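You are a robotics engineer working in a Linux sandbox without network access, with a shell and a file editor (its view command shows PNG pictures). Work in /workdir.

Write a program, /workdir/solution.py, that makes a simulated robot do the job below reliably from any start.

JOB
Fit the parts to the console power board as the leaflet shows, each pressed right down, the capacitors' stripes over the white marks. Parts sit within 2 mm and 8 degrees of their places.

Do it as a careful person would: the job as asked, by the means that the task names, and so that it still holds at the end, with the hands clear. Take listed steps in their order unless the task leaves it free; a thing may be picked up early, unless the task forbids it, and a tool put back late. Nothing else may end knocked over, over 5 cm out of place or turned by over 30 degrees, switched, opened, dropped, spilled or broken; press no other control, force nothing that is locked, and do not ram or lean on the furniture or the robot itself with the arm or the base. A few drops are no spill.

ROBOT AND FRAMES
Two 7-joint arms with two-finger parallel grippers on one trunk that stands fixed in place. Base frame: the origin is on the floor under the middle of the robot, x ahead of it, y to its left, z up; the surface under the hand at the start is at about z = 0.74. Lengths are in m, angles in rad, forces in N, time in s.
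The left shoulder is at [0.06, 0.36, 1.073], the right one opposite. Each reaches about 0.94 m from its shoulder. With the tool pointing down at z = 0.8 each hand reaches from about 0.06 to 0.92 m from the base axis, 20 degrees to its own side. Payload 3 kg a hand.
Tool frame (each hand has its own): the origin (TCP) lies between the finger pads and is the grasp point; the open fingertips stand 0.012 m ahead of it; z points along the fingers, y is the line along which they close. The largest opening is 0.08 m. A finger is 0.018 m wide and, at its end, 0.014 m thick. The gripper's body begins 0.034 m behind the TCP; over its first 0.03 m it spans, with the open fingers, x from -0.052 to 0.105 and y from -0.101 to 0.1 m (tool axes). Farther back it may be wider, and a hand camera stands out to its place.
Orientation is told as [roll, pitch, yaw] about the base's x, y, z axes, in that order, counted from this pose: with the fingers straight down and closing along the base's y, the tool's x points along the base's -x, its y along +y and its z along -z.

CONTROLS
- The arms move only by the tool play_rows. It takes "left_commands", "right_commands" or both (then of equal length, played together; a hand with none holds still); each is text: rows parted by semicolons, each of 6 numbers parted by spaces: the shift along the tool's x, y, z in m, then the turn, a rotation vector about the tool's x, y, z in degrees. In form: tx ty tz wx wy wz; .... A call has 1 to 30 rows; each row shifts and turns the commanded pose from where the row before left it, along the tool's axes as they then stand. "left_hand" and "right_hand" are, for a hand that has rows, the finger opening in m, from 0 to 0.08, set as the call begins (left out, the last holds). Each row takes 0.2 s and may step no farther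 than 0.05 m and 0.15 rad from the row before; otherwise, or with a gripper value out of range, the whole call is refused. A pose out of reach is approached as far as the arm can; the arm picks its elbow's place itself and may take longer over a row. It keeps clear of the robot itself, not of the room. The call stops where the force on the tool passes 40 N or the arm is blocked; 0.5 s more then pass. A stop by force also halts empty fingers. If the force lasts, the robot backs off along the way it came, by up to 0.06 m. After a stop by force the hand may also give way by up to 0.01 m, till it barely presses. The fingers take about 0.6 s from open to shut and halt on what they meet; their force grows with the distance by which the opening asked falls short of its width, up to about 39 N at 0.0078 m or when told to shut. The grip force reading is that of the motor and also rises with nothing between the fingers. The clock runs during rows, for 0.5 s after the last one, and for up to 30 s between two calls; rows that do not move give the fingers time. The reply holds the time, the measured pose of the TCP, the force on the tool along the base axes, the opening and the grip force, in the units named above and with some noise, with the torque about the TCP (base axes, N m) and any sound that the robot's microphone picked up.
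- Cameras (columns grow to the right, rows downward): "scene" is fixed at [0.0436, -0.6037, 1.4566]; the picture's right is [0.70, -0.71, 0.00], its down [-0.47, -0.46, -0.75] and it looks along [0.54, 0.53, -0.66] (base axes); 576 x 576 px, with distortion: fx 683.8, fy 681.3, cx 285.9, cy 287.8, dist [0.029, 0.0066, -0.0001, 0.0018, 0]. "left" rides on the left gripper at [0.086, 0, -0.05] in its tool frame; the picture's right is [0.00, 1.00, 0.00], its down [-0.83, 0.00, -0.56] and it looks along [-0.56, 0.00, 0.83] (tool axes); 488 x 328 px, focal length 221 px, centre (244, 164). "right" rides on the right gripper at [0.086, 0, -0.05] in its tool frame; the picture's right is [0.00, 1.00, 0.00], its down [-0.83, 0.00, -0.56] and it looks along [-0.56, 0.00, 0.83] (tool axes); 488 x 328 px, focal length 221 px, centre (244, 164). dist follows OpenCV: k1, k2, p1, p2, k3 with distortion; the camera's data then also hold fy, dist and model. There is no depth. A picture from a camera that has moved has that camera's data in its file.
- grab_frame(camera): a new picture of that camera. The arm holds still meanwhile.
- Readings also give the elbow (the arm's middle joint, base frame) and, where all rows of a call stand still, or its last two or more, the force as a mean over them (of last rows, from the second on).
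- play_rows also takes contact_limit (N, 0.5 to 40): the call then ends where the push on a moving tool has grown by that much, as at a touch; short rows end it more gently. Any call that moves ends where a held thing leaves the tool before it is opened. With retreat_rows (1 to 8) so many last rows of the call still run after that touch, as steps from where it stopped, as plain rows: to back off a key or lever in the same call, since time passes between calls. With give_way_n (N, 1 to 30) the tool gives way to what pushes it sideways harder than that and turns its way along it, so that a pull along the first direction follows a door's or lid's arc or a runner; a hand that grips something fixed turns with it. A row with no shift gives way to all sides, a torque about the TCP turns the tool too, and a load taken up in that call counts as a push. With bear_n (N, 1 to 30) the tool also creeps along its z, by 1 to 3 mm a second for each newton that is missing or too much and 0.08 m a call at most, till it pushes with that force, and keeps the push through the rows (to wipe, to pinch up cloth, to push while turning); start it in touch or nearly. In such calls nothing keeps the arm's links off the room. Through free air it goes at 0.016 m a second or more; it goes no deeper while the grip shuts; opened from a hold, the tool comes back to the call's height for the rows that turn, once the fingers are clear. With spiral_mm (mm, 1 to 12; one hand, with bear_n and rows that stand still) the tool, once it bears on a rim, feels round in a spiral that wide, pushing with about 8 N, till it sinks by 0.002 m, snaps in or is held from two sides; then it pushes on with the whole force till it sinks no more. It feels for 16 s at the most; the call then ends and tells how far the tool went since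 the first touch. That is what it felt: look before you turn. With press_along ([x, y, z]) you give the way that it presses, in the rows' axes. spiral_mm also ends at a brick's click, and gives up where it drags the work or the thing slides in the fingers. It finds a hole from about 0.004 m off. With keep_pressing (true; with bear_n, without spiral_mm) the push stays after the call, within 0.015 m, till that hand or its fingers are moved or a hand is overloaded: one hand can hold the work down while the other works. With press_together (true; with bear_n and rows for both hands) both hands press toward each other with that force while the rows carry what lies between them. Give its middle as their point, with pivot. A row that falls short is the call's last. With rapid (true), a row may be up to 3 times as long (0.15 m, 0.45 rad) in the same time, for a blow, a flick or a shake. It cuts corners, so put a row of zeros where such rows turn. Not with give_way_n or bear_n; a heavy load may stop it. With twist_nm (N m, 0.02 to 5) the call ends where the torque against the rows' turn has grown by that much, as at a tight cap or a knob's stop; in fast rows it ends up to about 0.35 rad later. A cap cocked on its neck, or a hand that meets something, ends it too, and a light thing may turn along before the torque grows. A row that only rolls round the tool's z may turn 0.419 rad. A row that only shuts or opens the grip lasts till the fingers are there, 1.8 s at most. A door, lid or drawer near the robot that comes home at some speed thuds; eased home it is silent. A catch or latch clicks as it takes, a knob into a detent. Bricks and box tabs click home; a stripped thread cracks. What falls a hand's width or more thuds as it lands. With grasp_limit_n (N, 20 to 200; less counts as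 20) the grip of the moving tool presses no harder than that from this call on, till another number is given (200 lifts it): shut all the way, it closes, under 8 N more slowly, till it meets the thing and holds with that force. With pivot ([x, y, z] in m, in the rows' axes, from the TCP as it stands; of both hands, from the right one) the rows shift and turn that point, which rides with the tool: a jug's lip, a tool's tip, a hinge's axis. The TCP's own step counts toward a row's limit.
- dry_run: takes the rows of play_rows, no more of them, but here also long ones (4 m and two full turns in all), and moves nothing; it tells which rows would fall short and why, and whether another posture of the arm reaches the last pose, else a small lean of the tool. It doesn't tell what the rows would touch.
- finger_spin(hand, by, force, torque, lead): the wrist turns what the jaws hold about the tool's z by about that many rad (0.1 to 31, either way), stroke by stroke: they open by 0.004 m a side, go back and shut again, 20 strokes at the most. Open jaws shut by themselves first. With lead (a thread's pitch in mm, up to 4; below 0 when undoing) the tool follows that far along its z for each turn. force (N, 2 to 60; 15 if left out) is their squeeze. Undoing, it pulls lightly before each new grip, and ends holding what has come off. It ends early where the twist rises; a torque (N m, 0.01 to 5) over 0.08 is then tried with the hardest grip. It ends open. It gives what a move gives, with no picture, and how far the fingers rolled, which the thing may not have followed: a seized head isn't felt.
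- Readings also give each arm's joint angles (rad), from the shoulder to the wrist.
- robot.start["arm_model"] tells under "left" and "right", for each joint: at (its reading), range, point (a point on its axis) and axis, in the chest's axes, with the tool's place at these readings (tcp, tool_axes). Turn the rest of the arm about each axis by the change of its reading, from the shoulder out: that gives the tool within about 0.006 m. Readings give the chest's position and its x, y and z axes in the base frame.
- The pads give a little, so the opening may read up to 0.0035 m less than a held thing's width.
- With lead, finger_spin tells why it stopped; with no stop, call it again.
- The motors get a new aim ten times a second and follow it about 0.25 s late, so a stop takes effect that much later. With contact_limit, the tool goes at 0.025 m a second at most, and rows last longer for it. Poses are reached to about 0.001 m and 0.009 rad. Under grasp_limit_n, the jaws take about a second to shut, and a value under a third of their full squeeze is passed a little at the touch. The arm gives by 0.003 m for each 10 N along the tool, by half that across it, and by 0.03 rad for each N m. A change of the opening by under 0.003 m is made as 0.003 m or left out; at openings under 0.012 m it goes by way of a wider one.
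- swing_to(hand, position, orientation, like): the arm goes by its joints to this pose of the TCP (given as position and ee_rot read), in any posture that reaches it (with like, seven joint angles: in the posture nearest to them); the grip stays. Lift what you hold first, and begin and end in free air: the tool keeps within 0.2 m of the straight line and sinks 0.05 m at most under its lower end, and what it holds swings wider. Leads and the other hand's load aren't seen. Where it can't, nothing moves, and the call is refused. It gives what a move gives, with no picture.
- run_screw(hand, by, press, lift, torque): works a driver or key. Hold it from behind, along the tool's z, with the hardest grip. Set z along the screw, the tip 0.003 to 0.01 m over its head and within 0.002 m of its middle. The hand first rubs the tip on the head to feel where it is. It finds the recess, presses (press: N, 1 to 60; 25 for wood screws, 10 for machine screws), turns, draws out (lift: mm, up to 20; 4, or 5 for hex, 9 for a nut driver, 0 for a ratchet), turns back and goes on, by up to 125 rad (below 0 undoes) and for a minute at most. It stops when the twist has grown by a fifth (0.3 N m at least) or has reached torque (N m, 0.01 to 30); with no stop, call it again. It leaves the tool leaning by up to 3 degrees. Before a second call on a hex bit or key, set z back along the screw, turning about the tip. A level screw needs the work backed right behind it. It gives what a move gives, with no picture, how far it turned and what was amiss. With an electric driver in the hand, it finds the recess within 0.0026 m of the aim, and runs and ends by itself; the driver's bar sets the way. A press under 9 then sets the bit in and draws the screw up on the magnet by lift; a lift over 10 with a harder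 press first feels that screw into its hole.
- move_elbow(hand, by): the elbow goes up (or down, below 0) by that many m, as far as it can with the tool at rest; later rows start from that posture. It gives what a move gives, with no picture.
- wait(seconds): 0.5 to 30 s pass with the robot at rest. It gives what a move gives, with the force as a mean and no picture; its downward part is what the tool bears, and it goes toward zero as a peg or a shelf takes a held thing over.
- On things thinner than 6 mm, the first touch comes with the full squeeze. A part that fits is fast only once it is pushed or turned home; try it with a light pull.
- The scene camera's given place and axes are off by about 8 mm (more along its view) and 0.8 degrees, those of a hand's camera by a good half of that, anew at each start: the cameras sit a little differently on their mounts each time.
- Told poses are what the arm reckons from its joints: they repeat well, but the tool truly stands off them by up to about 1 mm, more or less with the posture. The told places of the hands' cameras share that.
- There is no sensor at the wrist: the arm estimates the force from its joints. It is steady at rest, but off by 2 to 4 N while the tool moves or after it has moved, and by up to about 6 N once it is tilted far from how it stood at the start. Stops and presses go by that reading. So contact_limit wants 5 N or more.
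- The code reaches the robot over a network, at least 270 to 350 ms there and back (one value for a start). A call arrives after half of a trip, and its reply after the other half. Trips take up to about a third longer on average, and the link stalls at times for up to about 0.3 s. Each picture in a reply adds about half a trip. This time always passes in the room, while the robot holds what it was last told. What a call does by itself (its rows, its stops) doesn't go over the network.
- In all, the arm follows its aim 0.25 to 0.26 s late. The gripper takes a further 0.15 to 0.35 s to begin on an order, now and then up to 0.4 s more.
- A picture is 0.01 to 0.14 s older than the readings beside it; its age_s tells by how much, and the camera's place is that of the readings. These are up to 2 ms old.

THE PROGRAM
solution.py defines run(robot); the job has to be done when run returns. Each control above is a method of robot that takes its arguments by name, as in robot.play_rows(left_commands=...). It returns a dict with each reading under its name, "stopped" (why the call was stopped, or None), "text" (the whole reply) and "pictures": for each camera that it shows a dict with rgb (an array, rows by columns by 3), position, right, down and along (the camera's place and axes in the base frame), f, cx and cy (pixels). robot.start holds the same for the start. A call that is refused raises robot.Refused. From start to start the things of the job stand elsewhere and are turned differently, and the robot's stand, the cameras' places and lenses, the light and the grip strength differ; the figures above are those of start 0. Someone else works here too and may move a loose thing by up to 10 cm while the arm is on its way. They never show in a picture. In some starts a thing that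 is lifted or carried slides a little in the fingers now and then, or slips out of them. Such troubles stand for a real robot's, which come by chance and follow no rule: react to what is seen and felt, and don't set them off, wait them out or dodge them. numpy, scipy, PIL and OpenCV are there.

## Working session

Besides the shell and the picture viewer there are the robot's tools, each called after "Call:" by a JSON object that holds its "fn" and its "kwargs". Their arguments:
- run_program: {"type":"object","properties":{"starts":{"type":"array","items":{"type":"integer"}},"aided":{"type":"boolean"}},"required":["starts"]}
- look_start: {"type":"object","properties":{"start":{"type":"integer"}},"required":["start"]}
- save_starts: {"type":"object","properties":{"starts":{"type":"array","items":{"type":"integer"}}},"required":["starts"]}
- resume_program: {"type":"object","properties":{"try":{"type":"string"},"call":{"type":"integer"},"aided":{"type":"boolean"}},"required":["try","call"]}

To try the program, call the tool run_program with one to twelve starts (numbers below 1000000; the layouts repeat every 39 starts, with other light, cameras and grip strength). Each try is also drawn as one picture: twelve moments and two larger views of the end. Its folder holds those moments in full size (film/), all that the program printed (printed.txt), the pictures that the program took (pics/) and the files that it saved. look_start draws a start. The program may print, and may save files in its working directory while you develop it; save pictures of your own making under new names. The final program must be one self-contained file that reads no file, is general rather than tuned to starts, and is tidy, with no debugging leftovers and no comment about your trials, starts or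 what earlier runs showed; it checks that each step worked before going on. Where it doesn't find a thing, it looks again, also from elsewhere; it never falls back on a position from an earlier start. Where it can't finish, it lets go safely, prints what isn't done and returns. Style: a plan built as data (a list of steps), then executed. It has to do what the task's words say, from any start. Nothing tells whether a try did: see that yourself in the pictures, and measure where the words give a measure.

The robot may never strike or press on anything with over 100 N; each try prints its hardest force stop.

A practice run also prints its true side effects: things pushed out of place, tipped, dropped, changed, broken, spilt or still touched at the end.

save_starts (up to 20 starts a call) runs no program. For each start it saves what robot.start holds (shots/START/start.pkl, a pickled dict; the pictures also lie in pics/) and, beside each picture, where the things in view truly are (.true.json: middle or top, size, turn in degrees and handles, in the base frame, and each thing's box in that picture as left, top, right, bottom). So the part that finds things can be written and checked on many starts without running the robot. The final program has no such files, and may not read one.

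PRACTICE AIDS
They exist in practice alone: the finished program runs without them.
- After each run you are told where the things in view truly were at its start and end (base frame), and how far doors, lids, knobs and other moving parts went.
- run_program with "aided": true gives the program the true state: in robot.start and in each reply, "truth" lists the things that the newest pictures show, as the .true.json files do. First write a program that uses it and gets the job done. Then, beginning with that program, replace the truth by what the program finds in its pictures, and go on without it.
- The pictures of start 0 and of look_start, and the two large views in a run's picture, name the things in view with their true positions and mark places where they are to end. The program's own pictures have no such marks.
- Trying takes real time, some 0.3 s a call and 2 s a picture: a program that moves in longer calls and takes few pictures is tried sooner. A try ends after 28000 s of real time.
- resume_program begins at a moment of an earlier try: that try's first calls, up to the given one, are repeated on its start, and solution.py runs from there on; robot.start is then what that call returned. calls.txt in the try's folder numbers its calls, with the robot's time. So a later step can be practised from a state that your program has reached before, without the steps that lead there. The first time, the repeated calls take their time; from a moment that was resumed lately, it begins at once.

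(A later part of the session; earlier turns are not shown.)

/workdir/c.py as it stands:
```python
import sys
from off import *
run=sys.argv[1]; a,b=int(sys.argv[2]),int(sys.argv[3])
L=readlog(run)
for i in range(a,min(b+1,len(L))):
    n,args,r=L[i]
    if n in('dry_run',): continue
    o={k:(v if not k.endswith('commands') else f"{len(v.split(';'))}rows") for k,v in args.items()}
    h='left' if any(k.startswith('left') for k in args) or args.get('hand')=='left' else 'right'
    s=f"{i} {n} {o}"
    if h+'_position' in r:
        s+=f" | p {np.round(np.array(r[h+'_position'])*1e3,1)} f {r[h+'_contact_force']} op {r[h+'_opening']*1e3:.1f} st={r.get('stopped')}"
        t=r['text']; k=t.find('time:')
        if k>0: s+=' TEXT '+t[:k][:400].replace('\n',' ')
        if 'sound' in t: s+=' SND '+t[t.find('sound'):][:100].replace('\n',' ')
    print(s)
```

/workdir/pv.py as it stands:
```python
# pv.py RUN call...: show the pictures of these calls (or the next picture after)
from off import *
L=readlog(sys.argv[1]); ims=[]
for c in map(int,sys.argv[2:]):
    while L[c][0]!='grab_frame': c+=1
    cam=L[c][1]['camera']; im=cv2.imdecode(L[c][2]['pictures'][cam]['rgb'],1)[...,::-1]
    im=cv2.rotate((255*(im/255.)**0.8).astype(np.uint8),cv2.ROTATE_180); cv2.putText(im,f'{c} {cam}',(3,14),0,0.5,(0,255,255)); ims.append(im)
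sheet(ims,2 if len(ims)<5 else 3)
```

View /workdir/runs/023_start68/film.png

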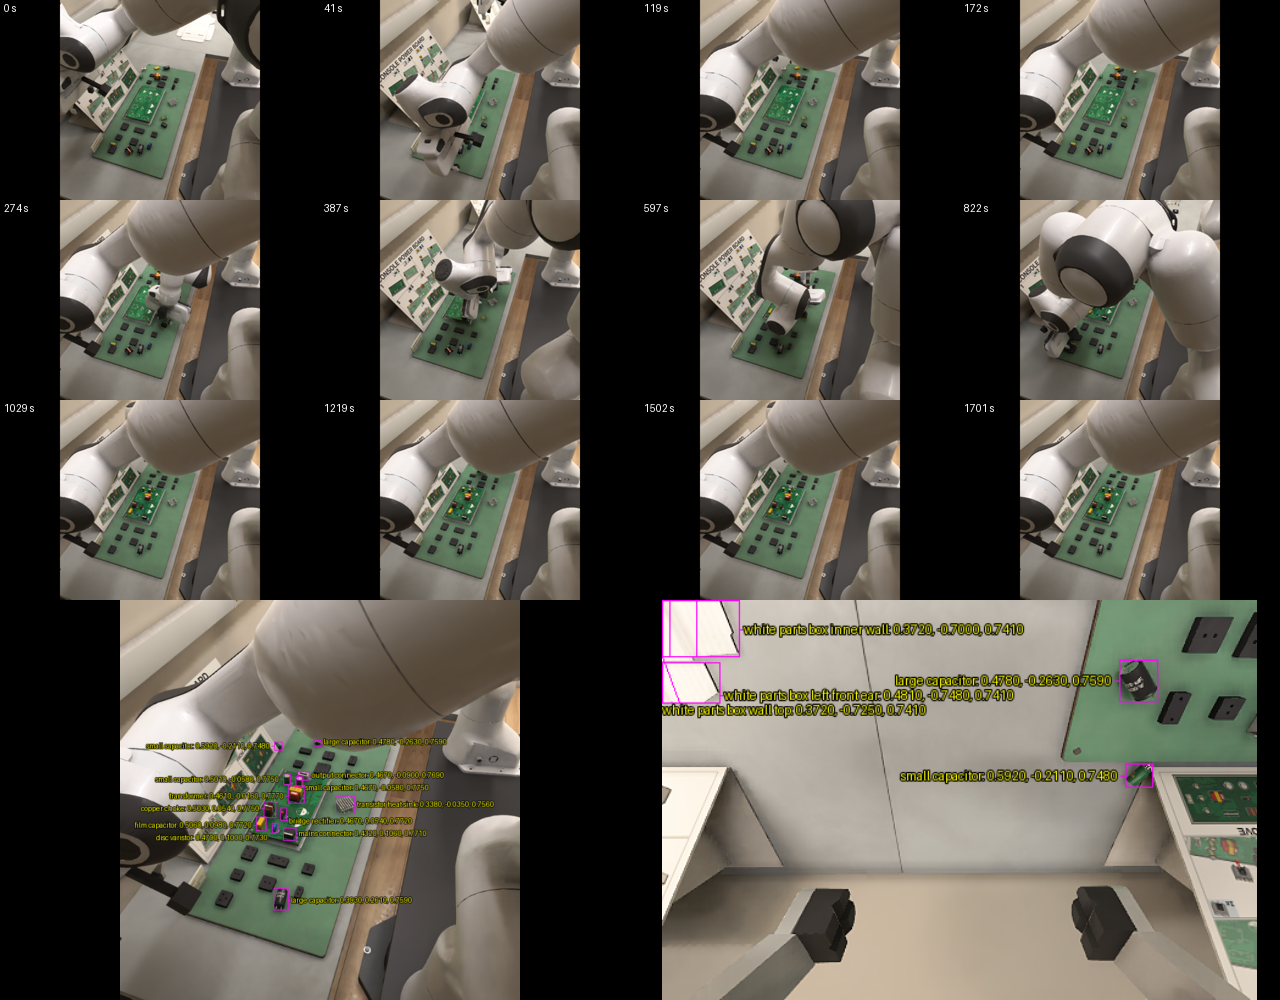

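```bash
cd /workdir && export OMP_NUM_THREADS=1 OPENBLAS_NUM_THREADS=1 && python3 c.py 023_start68 476 505 | cut -c1-200 | grep grab; python3 pv.py 023_start68 478 481 501 504; cat src/70_bench.py src/60_solids.py
```

```text
478 grab_frame {'camera': 'right'}
481 grab_frame {'camera': 'right'}
493 grab_frame {'camera': 'right'}
497 grab_frame {'camera': 'right'}
500 grab_frame {'camera': 'right'}
504 grab_frame {'camera': 'right'}

# ---------------------------------------------------------------------------------- the bench

PAD_BOXES = [((x - width / 2, x + width / 2), (y - depth / 2, y + depth / 2), (0, 9)) for (x, y), (width, depth) in PADS]
MAT_BOX, TICKET_BOX = (330, 150, (-8, 0)), ((-319, -241), (143, 148), (0, 47))
TRAY_SOLIDS = sum((solid(*sides) for sides in PAD_BOXES + [MAT_BOX, TICKET_BOX]), solid(900, (-178, 600), (-40, -8)))
TRAY_SHAPE = Shape([face for sides in PAD_BOXES for face in box(*sides, "pad")] + box(*MAT_BOX, "pad", top="mat")
                   + box(*TICKET_BOX, "other") + box((-462, 500), (-173, 330), (-9, -8), "table"))
BOARD_SOLIDS = solid(119, 69, (-18, 1))
BOARD_SHAPE = Shape(box(112, 63, (-1, 0), "board") + box(121, 71, (-18, -8), "other") + box(116, 66, (-8, -1), "other"))
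LEAFLET_LEAN = pose(rotation=turn(X, -20))
LEAFLET_SOLIDS = (solid(210, (0, 6), (0, 282)).at(LEAFLET_LEAN) + solid(210, (0, 193), (0, 8))
                  + solid(210, (-30, 0), (0, 282)).at(pose(193 * MM * Y, turn(X, 20))))
SURE = 40.0                     # the lead from which it is clear which way round a part is
LEAFLET_SHAPE = Shape(prism(0, [(-3, 0), (195, 0), (96, 268)], -212, 212, "other"))


@dataclass(eq=False)
class Part:
    """A part: its kind, and its pose in the frame of the base or of the tool that holds it."""
    name: str
    pose: np.ndarray
    gain: float = 0.0           # the area (mm2) that it explains in a picture
    share: float = 0.0          # the same as a share of its outline
    ripple: float = 0.0         # the share of its outline in which the pictures show a fine pattern
    merit: float = 0.0          # the gain over all pictures, the pins counting fourfold
    end_lead: float = 0.0       # by how much all pictures so far favour it over itself upside down
    spin_lead: float = 0.0      # and over itself turned about its own axis
    planted: bool = False       # it stands with its pins in the holes of a pad

    @property
    def middle(self):
        return apply(self.pose, KINDS[self.name].middle)

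    @property
    def credible(self):
        kind = KINDS[self.name]
        distinct = self.share + self.ripple > 0.45 if kind.ribbed else self.share > 0.45 * kind.distinct
        return distinct and self.gain > 15 and self.ripple > kind.pattern

    @property
    def standing(self):
        """How it compares with other explanations of the same spot; a part is likely to stand on its own pad."""
        return 1.3 * self.gain + 10 if self.planted else self.gain


def fitted_part(part, views, **options):
    """The part at the pose near its present one that fits the pictures best."""
    kind = KINDS[part.name]
    T, areas = fit_shape(kind.shape, part.pose, views, **options)
    gain, cover, ripple = areas.sum(0)
    pins = sum(sign * compare(piece, T, view, steps=False, whole=kind.shape)[0][0]
               for sign, piece in ((1, kind.shape), (-1, kind.body)) for view in views)
    return replace(part, pose=T, gain=gain / max(1, np.count_nonzero(areas[:, 1])), share=gain / max(cover, 1.0),
                   ripple=ripple / max(cover, 1.0), merit=gain + 3 * pins)


def refined(part, views, **options):
    return fitted_part(part, views, stages=(1, 0.5, 0, 0, 0), **options)


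def best_turned(part, rotations, views, **options):
    """The part that fits the pictures best after one of these turns about its middle, told in its own axes."""
    kind = KINDS[part.name]
    poses = [part.pose @ pose(kind.middle - rotation @ kind.middle, rotation) for rotation in rotations]
    if len(poses) > 2:
        poses.sort(key=lambda T: -sum(compare(kind.shape, T, view, 0.7, False)[0][0] for view in views))
    return max((refined(replace(part, pose=T), views, **options) for T in poses[:2]), key=lambda rival: rival.merit)


def best_lying(part, views):
    """The part as it is, or laid level on one of its sides and turned by quarters, as fits the pictures best."""
    kind = KINDS[part.name]
    if kind.round:
        return best_turned(part, [turn(part.pose[2, :3], angle) for angle in range(0, 360, 90)], views)
    level = levelled(part)
    up = level[2, :3]
    spins = [R for R in Rotation.create_group("O").as_matrix() if any(up @ R @ rest[2] > 0.9 for rest in resting_turns(kind))]
    rivals = [fitted_part(Part(part.name, level @ pose(kind.middle - R @ kind.middle, R)), views, stages=(1,)) for R in spins]
    rivals.sort(key=lambda rival: -rival.merit)
    return max((refined(rival, views) for rival in [part, *rivals[:3]]), key=lambda rival: rival.merit)


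def levelled(part):
    """The pose of a part when it is tipped about its middle on to the nearest of its sides."""
    up = part.pose[2, :3]
    side = part.pose[:3, np.argmax(np.abs(up))] * np.sign(up[np.argmax(np.abs(up))])
    tip = Rotation.align_vectors([Z], [side])[0].as_matrix()
    return pose(part.middle - tip @ part.middle, tip) @ part.pose


def best_spun(part, views, **options):
    """The part as it is, or turned about its own axis if the views make up for its lead."""
    kind = KINDS[part.name]
    if kind.either_way:
        return replace(part, spin_lead=np.inf)
    if kind.round:
        part = best_turned(part, [turn(Z, angle) for angle in range(-30, 31, 10)], views, **options)
    rival = best_turned(part, [turn(Z, angle) for angle in (range(60, 301, 15) if kind.round else [180])], views, **options)
    lead = part.merit - rival.merit + min(part.spin_lead, 2 * SURE)
    trace("    spin", round(part.merit), round(rival.merit), round(angle_between(part.pose, rival.pose)), "had", round(min(999, part.spin_lead)), "now", round(lead))  # DBG
    return replace(part if lead > 0 else rival, spin_lead=abs(lead))


def best_way_round(part, views, **options):
    """The part as it is, or turned in one of the ways that look nearly alike if the views make up for its leads."""
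    part = best_spun(part, views, **options)
    flips = [turn(Z, angle) @ turn(X, 180) for angle in range(0, 360, 20 if KINDS[part.name].round else 180)]
    rival = best_turned(part, flips, views, **options)
    lead = part.merit - rival.merit + min(part.end_lead, 2 * SURE)
    trace("    ends", round(part.merit), round(rival.merit), "had", round(min(999, part.end_lead)), "now", round(lead))  # DBG
    if lead > 0:
        return replace(part, end_lead=lead)
    return best_spun(replace(rival, end_lead=-lead, spin_lead=0.0), views, **options)


def align(guess, inner, outer, views, images, reach, swing=4.0):
    """The pose on the table at which the images are highest at `inner` points and lowest at `outer` ones."""
    for step, shift, twist, spin in ((6 * MM, reach, 2.0, swing), (2 * MM, 6 * MM, 0.8, 1.6), (0.7 * MM, 1.4 * MM, 0.25, 0.5)):
        shifts, yaws = (np.arange(-round(limit / unit), round(limit / unit) + 1) * unit
                        for limit, unit in ((shift, step), (spin, twist)))
        poses = guess @ np.array([pose((x, y, 0), turn(Z, yaw)) for yaw in yaws for x in shifts for y in shifts])
        scores = np.zeros(len(poses))
        for batch in np.array_split(np.arange(len(poses)), len(yaws)):
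            sides = [points @ poses[batch, :3, :3].transpose(0, 2, 1) + poses[batch, None, :3, 3] for points in (inner, outer)]
            for view, image in zip(views, images):
                (high, seen), (low, also_seen) = (view.sample(image, points) for points in sides)
                scores[batch] += np.sum(np.tanh(high - low) * (seen & also_seen), 1)
        guess = poses[np.argmax(scores)]
    return guess


class Bench:
    """What is known of the things on the table."""

    def __init__(self, board):
        self.board = board
        self.tray = board @ pose((0, -40 * MM, -BOARD_HEIGHT))
        self.leaflet = board @ pose((0, 118.5 * MM, -BOARD_HEIGHT - MAT_THICKNESS))
        self.leaflet_found = False
        self.loose = []
        self.fitted = []
        self.fumbles = []           # poses of the tool at which it failed to take a part
        self.refuted = []           # kinds and points of parts that a closer look did not bear out

    def seat(self, place):
        """The pose of the part that belongs on a footprint."""
        return self.board @ pose((*np.array(PLACES[place][1]) * MM, 0))

    def fixtures(self):
        shifts = [0.0] if self.leaflet_found else [-0.12, 0.12]
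        solids = (TRAY_SOLIDS.at(self.tray) + BOARD_SOLIDS.at(self.board)
                  + LEAFLET_SOLIDS.at([self.leaflet @ pose(shift * X) for shift in shifts]))
        for place in self.fitted:
            solids += part_solids(PLACES[place][0], False).at(self.seat(place))
        return solids

    def obstacles(self, *but):
        return sum((part_solids(part.name).at(part.pose) for part in self.loose if part not in but), self.fixtures())

    def locate_tray(self, views):
        """The tray, by its dark pads on the green mat."""
        sides = np.array([(1, 0), (-1, 0), (0, 1), (0, -1)])
        inner, outer = (np.array([[*np.add(middle, side * (np.array(size) / 2 + margin)), height]
                                  for middle, size in PADS for side in sides]) * MM
                        for margin, height in ((-2, 9), (2, 0)))
        images = [-2.5 * blurred(view.colours[..., 1], 1.2) for view in views]
        self.tray = align(self.tray, inner, outer, views, images, 0.05)

    def locate_leaflet(self, views):
        """The leaflet, by its white margin."""
        inner, outer = (apply(LEAFLET_LEAN, np.array(
            [(side * (210 + margin), 0, height) for side in (-1, 1) for height in range(10, 150, 12)]
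            + [(along, 0, 2 - margin) for along in range(-200, 201, 25)]) * MM) for margin in (-4, 4))
        images = [6 * np.log(blurred(view.rgb[..., 0] + np.float32(20), 0.8)) for view in views]
        self.leaflet = align(self.leaflet, inner, outer, views, images, 0.11)
        self.leaflet_found = True

    def locate_board(self, views):
        """The board, by the edge of its deep green."""
        edge = [((x, side * 63), (0, side)) for x in range(-100, 101, 10) for side in (1, -1)]
        edge += [((side * 112, y), (side, 0)) for y in range(-50, 51, 6) for side in (1, -1)]
        inner, outer = (np.array([[*np.add(point, np.multiply(out, margin)), 0] for point, out in edge]) * MM
                        for margin in (-3, 3))
        images = [blurred(3 * np.log((view.colours[..., 1] + 0.1) / (view.colours[..., 0] + 0.1)), 1.0) for view in views]
        self.board = align(self.board, inner, outer, views, images, 0.11, 20)

    def track_board(self, view):
        """Follow the board, which gives a little to every press, by the free footprints in a view.

        Returns False if footprints should show there and none does."""
        marks, expected = [], 0
        for place in PLACES.keys() - self.fitted:
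            centre = np.array(PLACES[place][1]) * MM
            half = (np.array(KINDS[PLACES[place][0]].size[:2]) / 2 + 3) * MM
            grid = [[*(centre + half * share), 0] for share in itertools.product((-0.7, 0, 0.7), repeat=2)]
            away = np.linalg.norm(self.seat(place)[:3, 3] - view.camera[:3, 3])
            if away < 0.22 and view.sample(view.ground, apply(self.board, grid))[1].sum() >= 5:
                offset, score = match_print(view, self.board, centre, half, 8 * MM, 0.35 * MM)
                expected += 1
                marks += [(*centre, *offset, 0.25 * MM * (away / 0.12) ** 2)] if score > 0.55 else []
                trace("      mark", place, offset * 1e3, round(score, 2), round(away, 2))  # DBG
        if not marks or len(marks) < expected / 3:
            return not expected
        x, y, dx, dy, spread = np.transpose(sorted(marks))

        def errors(v):
            return np.r_[(v[0] - v[2] * y - dx) / spread, (v[1] + v[2] * x - dy) / spread, v / (4 * MM, 4 * MM, 0.01)]

        u, v, angle = least_squares(errors, [np.median(dx), np.median(dy), 0], loss="soft_l1", x_scale=(MM, MM, 0.01)).x
        self.board = self.board @ pose((u, v, 0), turn(Z, np.degrees(angle)))
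        trace("  board moved", np.array([u * 1e3, v * 1e3, np.degrees(angle)]), len(marks))  # DBG
        return True

    def backdrop(self, view):
        """Note in a view what it shows where no loose part lies, and what may hide one."""
        things = [(TRAY_SHAPE, self.tray), (BOARD_SHAPE, self.board), (LEAFLET_SHAPE, self.leaflet)]
        things += [(KINDS[PLACES[place][0]].shape, self.seat(place)) for place in self.fitted]
        window = (0, 0, *view.rgb.shape[1::-1])
        ground, nearest = np.zeros(view.rgb.shape[:2], np.uint8), np.zeros(view.rgb.shape[:2], np.float32)
        for shape, T in things:
            labels, nearness = draw(shape, inverse(view.camera) @ T, view.lens, window)
            codes = np.array([0] + [GROUNDS.index(name if name in GROUNDS else "other") for name in shape.materials], np.uint8)
            ground, nearest = np.where(nearness > nearest, codes[labels], ground), np.maximum(nearness, nearest)
        flat = np.isin(ground, [GROUNDS.index(name) for name in ("table", "mat", "board")])
        view.hidden = np.maximum(view.hidden, np.where(flat, 0, nearest / (1 + 4 * MM * nearest)))
        view.ground = ground.copy()
        view.ground[(ground == GROUNDS.index("board")) & (print_in_view(view, self.board) > 40)] = GROUNDS.index("other")
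        for name, width in (("other", 7), ("pad", 3)):
            code = GROUNDS.index(name)
            view.ground[cv2.dilate((ground == code).astype(np.uint8), np.ones((width, width), np.uint8)) > 0] = code
        return view

    def levels(self, point, reach):
        """The heights of what a part may rest on within reach of a point."""
        spot = apply(inverse(self.tray), point)[:2]
        inside_mat = min(TRAY_HALF - np.abs(spot))
        inside_board = min(BOARD_HALF - np.abs(apply(inverse(self.board), point)[:2]))
        inside_pad = max(min(np.array(size) * MM / 2 - np.abs(spot - np.array(middle) * MM)) for middle, size in PADS)
        choices = ((-MAT_THICKNESS, inside_mat < reach), (0.0, inside_mat > -reach and inside_board < reach),
                   (PAD_HEIGHT, inside_pad > -reach / 2), (BOARD_HEIGHT, inside_board > -reach))
        return [self.tray[2, 3] + height for height, possible in choices if possible]

    def risk(self, point, floor):
        """The cost of sliding a part that rests at that height to a point: it may tip over an edge of the mat or table."""
        u, v, _ = apply(inverse(self.tray), point)
        if not (abs(u) < 0.42 and -0.135 < v < 0.3):
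            return np.inf
        return 3.0 * (min(TRAY_HALF - np.abs([u, v])) < 8 * MM and floor > self.tray[2, 3] - 4 * MM)

    def oddities(self, views, centre, half):
        """Points of the table at which the views show something that is not accounted for."""
        step, heights = 2 * MM, (2 * MM, 9 * MM, 16 * MM)
        plain = [GROUNDS.index(name) for name in ("table", "mat", "pad")]
        total = np.zeros((len(heights), *(np.round(2 * half[::-1] / step).astype(int) + 1), 2), np.float32)
        for view in views:
            smooth = blurred(view.colours, 0.7)
            scores = material_scores(smooth, view.ground == GROUNDS.index("pad"))
            ripple = blurred(np.abs(smooth[..., 1] - blurred(smooth[..., 1], 3)), 1.5)
            table, mat = (cv2.erode((view.ground == GROUNDS.index(name)).astype(np.uint8), np.ones((9, 9), np.uint8))
                          for name in ("table", "mat"))
            odd = np.maximum(scores[..., -1] - mat * scores[..., NAMES.index("mat")], table * np.minimum(4 * ripple, 0.6))
            for part in self.loose:
                labels = draw(KINDS[part.name].shape, inverse(view.camera) @ part.pose, view.lens, (0, 0, *odd.shape[::-1]))[0]
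                odd[cv2.dilate(labels, np.ones((7, 7), np.uint8)) > 0] = 0
            usable = np.isin(view.ground, plain) & (view.hidden * (view.camera[2, 3] - self.tray[2, 3] - 0.03) < 1)
            image = np.dstack([odd * usable, usable]).astype(np.float32)
            total += np.array([view.flat(image, self.tray @ pose(height * Z), centre, half, step) for height in heights])
        level = np.max([blurred(layer[..., 0] / np.maximum(layer[..., 1], 0.9), 2) for layer in total], 0)
        rows, columns = np.nonzero((level == cv2.dilate(level, np.ones((13, 13), np.uint8))) & (level > 0.2))
        order = np.argsort(-level[rows, columns])
        spots = np.column_stack([columns, rows])[order] * step + centre - half
        return apply(self.tray, np.column_stack([spots, np.full(len(spots), 8 * MM)]))

    @staticmethod
    def best_views(views, point, count=4):
        """The nearest views that show a point and the space round it."""
        around = point + 12 * MM * np.array([X, Y, -X, -Y]) + 4 * MM * Z
        good = [view for view in views if view.sample(view.ground, around)[1].sum() >= 3]
        return sorted(good, key=lambda view: np.sum((view.camera[:3, 3] - point) ** 2) / (view.camera[2, 3] - point[2]))[:count]

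    def planted(self, names, views, point, reach):
        """The parts, each in its likeliest turn, that could stand with their pins in a pad near a point."""
        parts = []
        for (middle, size), name in itertools.product(PADS, names):
            kind, top = KINDS[name], self.tray @ pose(np.array([*middle, 9]) * MM)
            yaws = [yaw for yaw in range(0, 180 if kind.either_way else 360, 90)
                    if np.allclose(np.roll(size, yaw // 90), np.add(kind.size[:2], 8), atol=0.5)]
            if yaws and np.linalg.norm((top[:3, 3] - point)[:2]) < reach + 5 * MM:
                on_pad = Shape(kind.faces + box(kind.size[0] / 2 + 4, kind.size[1] / 2 + 4, (-9, 0), "black"))
                poses = [fit_shape(on_pad, top @ pose(rotation=turn(Z, yaw)), views, (3, 3, 0.1, 0.1, 0.1, 0.3),
                                   stages=(1.5, 1, 0.5, 0))[0] for yaw in yaws]
                *rivals, best = sorted((fitted_part(Part(name, T), views, stages=()) for T in poses), key=lambda part: part.merit)
                lead = best.merit - rivals[-1].merit if rivals else np.inf
                parts.append(replace(best, end_lead=np.inf, spin_lead=lead, planted=True))
        return parts

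    def identify(self, names, views, point, reach):
        """The kinds and poses of parts that explain the views round a point, the best first."""
        fixed = self.fixtures()
        proposals = [Part(name, T) for _, name, T in propose(names, views, point[:2], reach, self.levels(point, reach))
                     if gaps(part_solids(name, False), T, fixed)[0] > -7 * MM]
        kinds = list(dict.fromkeys(part.name for part in proposals))
        tries = [part for kind, count in zip(kinds, (3, 2, 2, 1) if len(kinds) > 1 else (5,))
                 for part in [part for part in proposals if part.name == kind][:count]]
        rough = sorted((fitted_part(part, views, stages=(1.5, 1.5, 1, 0.5, 0)) for part in tries), key=lambda part: -part.gain)
        lying = [part for part in (refined(part, views) for part in rough[:2]) if part.credible and self.can_rest(part)]
        planted = [part for part in self.planted(names, views, point, reach) if part.credible]
        return sorted(sorted(lying, key=lambda part: part.gain)[-1:] + planted, key=lambda part: -part.standing)

    def can_rest(self, part):
        """Whether a part lies on the fixed things, neither deep inside them nor in the air."""
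        fixed = self.fixtures()
        return (gaps(part_solids(part.name, False), part.pose, fixed)[0] > -5 * MM
                and gaps(part_solids(part.name), part.pose, fixed)[0] < 6 * MM)

    def clashes(self, part):
        """The loose parts that would share their room with this one."""
        body = part_solids(part.name, False)
        return [other for other in self.loose
                if gaps(body, part.pose, part_solids(other.name, False).at(other.pose))[0] < -4 * MM]

    def admit(self, part):
        """Count a part among the loose ones, unless it is doubtful or another explains its place better."""
        if part.credible and all(part.standing > rival.standing for rival in self.clashes(part)):
            self.loose = [other for other in self.loose if other not in self.clashes(part)] + [part]

    def discover(self, views, centre, half):
        """Add the parts that the views show in a region of the tray's frame and that are not yet known."""
        for spot in self.oddities(views, np.asarray(centre), np.asarray(half)):
            near = self.best_views(views, spot)
            if near and all(np.linalg.norm((part.middle - spot)[:2]) > 16 * MM for part in self.loose):
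                for part in self.identify(self.wanted(), near, spot, 12 * MM):
                    trace("  spot", spot * 1e3, len(near), part.name, part.middle * 1e3, round(part.gain), round(part.share, 2), part.planted)  # DBG
                    self.admit(part)

    def comb(self, name, views, centre, half):
        """Try one kind of part all over a region of the tray's frame, also where it would not stand out."""
        found, pitch = [], 0.06
        counts = np.ceil(2 * np.asarray(half) / pitch)
        for offset in itertools.product(*(np.arange(count) - (count - 1) / 2 for count in counts)):
            spot = apply(self.tray, (*(centre + pitch * np.array(offset)), BOARD_HEIGHT + 8 * MM))
            near = self.best_views(views, spot)
            found += self.identify([name], near, spot, pitch / 2) if len(near) > 1 else []
        found = [part for part in found if not self.clashes(part) and not self.is_refuted(part)]
        trace("  combed", [(part.middle * 1e3, round(part.gain), round(part.share, 2)) for part in found])  # DBG
        if found:
            self.admit(max(found, key=lambda part: part.gain))

    def is_refuted(self, part):
        return any(name == part.name and np.linalg.norm(point - part.middle) < 12 * MM for name, point in self.refuted)

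    def review(self, views, target):
        """Check the parts round a target against new, close views; return the target as it now lies, or None."""
        point = target.middle
        self.loose = [part for part in self.loose if part is not target]
        for part in list(self.loose):
            near = self.best_views(views, part.middle)
            if near and np.linalg.norm(part.middle - point) < 0.08:
                fresh = fitted_part(part, near, stages=(1, 0.5, 0) if len(near) > 1 and not part.planted else ())
                self.loose.remove(part)
                self.loose += [fresh] if fresh.credible or (part.planted and fresh.gain > 0) else []
        near = self.best_views(views, point)
        if len(near) > 1:
            kept = fitted_part(Part(target.name, target.pose), near)
            for part in [kept] * int(self.can_rest(kept)) + self.identify(self.wanted(), near, point, 7 * MM):
                self.admit(part)
        self.discover(views, apply(inverse(self.tray), point)[:2], (0.09, 0.09))
        for part in self.candidates(target.name):
            near = self.best_views(views, part.middle)
            if np.linalg.norm(part.middle - point) < 25 * MM and len(near) > 1:
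                self.loose.remove(part)
                if not part.planted:
                    part = best_way_round(best_lying(Part(part.name, part.pose), near), near)
                trace("  review", part.name, part.middle * 1e3, part.pose[2, :3], round(part.gain), round(part.share, 2), part.planted, round(min(part.spin_lead, 999)))  # DBG
                self.loose.append(part)
                return part
        self.refuted.append((target.name, point))
        return None

    def candidates(self, name):
        """The loose parts of a kind, the most convincing first, and no more than there can be."""
        parts = sorted((part for part in self.loose if part.name == name), key=lambda part: -part.share)
        return parts[:sum(kind == name and place not in self.fitted for place, (kind, _) in PLACES.items())]

    def near(self, point):
        """The loose parts that may keep the fingers from a point, the nearest first."""
        parts = sorted((part for name in self.wanted() for part in self.candidates(name)),
                       key=lambda part: np.linalg.norm(part.middle - point))
        return [part for part in parts if np.linalg.norm(part.middle - point) < 45 * MM and part.middle[2] > point[2] - 5 * MM]

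    def wanted(self):
        """The kinds of the parts that are not yet fitted."""
        return list(dict.fromkeys(kind for place, (kind, _) in PLACES.items() if place not in self.fitted))

# --------------------------------------------------------------------------------- clearances

FAR = 30 * MM


@dataclass
class Solids:
    """Boxes, and cylinders about their own z axis, for checking clearances."""
    centres: np.ndarray
    axes: np.ndarray
    halves: np.ndarray
    round: np.ndarray

    def __add__(self, other):
        return Solids(*(np.concatenate(pair) for pair in zip(vars(self).values(), vars(other).values())))

    def __getitem__(self, index):
        return Solids(*(column[index] for column in vars(self).values()))

    def at(self, poses):
        """The solids at one pose, or at each of several."""
        poses = np.reshape(poses, (-1, 1, 4, 4))
        centres = (poses[..., :3, :3] @ self.centres[..., None])[..., 0] + poses[..., :3, 3]
        return Solids(centres.reshape(-1, 3), (poses[..., :3, :3] @ self.axes).reshape(-1, 3, 3),
                      np.tile(self.halves, (len(poses), 1)), np.tile(self.round, len(poses)))

    def extent(self, direction):
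        """The least and the greatest reach of all the solids along a direction."""
        middles, spans = self.centres @ direction, self.reach(np.reshape(direction, (1, 3)))[:, 0]
        return np.min(middles - spans), np.max(middles + spans)

    def reach(self, directions):
        """How far each solid reaches from its centre along each of its directions."""
        spans = np.abs(directions @ self.axes) * self.halves[:, None]
        return np.where(self.round[:, None], np.hypot(spans[..., 0], spans[..., 1]) + spans[..., 2], spans.sum(-1))


def solid(x, y, z, round=False):
    """One solid from its extents in mm; a side given as one number reaches that far both ways."""
    ends = np.array([(-side, side) if np.isscalar(side) else side for side in (x, y, z)]) * MM
    return Solids(ends.mean(1)[None], np.eye(3)[None], np.diff(ends).T / 2, np.array([round]))


NOTHING = solid(0, 0, 0)[:0]


def gaps(moving, poses, fixed, far=FAR):
    """For each pose of the moving solids, a lower bound of their distance to the fixed ones, `far` at most."""
    placed = moving.at(poses)
    if not len(placed.round):
        return np.zeros(0)
    spans = placed.reach(np.eye(3))
    low, high = (placed.centres - spans).min(0) - far, (placed.centres + spans).max(0) + far
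    fixed = fixed[np.all(np.abs(fixed.centres - (low + high) / 2) < fixed.reach(np.eye(3)) + (high - low) / 2, 1)]
    result = np.full(len(placed.round), far)
    apart = np.abs(placed.centres[:, None] - fixed.centres)
    apart -= spans[:, None] + fixed.reach(np.eye(3))
    first, second = np.nonzero(apart.max(-1) < far)
    for start in range(0, len(first), 4000):
        a, b = placed[first[start:start + 4000]], fixed[second[start:start + 4000]]
        offset = (b.centres - a.centres)[:, None]
        own, other = a.axes.transpose(0, 2, 1), b.axes.transpose(0, 2, 1)
        radial = [offset - np.sum(offset * axes[:, 2:], -1, keepdims=True) * axes[:, 2:] for axes in (own, other)]
        directions = np.concatenate([own, other, *radial, np.cross(own[:, :, None], other[:, None]).reshape(-1, 9, 3)], 1)
        length = np.linalg.norm(directions, axis=-1)
        spaces = np.abs(np.sum(directions * offset, -1)) - a.reach(directions) - b.reach(directions)
        spaces = np.where(length > 1e-4, spaces / np.maximum(length, 1e-4), -1)
        np.minimum.at(result, first[start:start + 4000], spaces.max(1))
    return result.reshape(-1, len(moving.round)).min(1)


HAND_BODY = (solid(21, 101, (-97, -34)) + solid((-52, -22), 15, (-80, -45))
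             + solid((72, 106), 15, (-78, -47)) + solid((20, 75), 15, (-88, -58))
             + solid(45, 45, (-230, -97), round=True) + solid(22, 101, (-140, -97)))


@cache
def finger_solids(opening, narrowest=None, spare=0.0):
    """The room that the fingers take at one opening, or on their way to a narrower one; `spare` widens them."""
    outer, inner = opening / MM / 2, (opening if narrowest is None else narrowest) / MM / 2
    fingers = NOTHING
    for side in (1, -1):
        for half, start, end, z in ((8.8, 0, 14.4, (-6, 12)), (9.5, 0, 20.3, (-16, -6)), (10.5, 6, 26, (-34, -16))):
            fingers += solid(half + spare / MM, sorted((side * (inner + start), side * (outer + end))), z)
    return fingers


@cache
def part_solids(name, with_pins=True):
    kind = KINDS[name]
    body = solid(kind.size[0] / 2, kind.size[1] / 2, (0, kind.size[2]), kind.round)
    bounds = np.abs(body.centres) + body.halves + 1e-6
    for flat in (solid(*sides) for sides in kind.flats):
        if np.any(np.abs(flat.centres) + flat.halves > bounds):
            body += flat
    (x0, y0), (x1, y1) = np.min(kind.pins, 0) - 0.8, np.max(kind.pins, 0) + 0.8
    return body + solid((x0, x1), (y0, y1), (-PIN_LENGTH, 0)) if with_pins else body
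```

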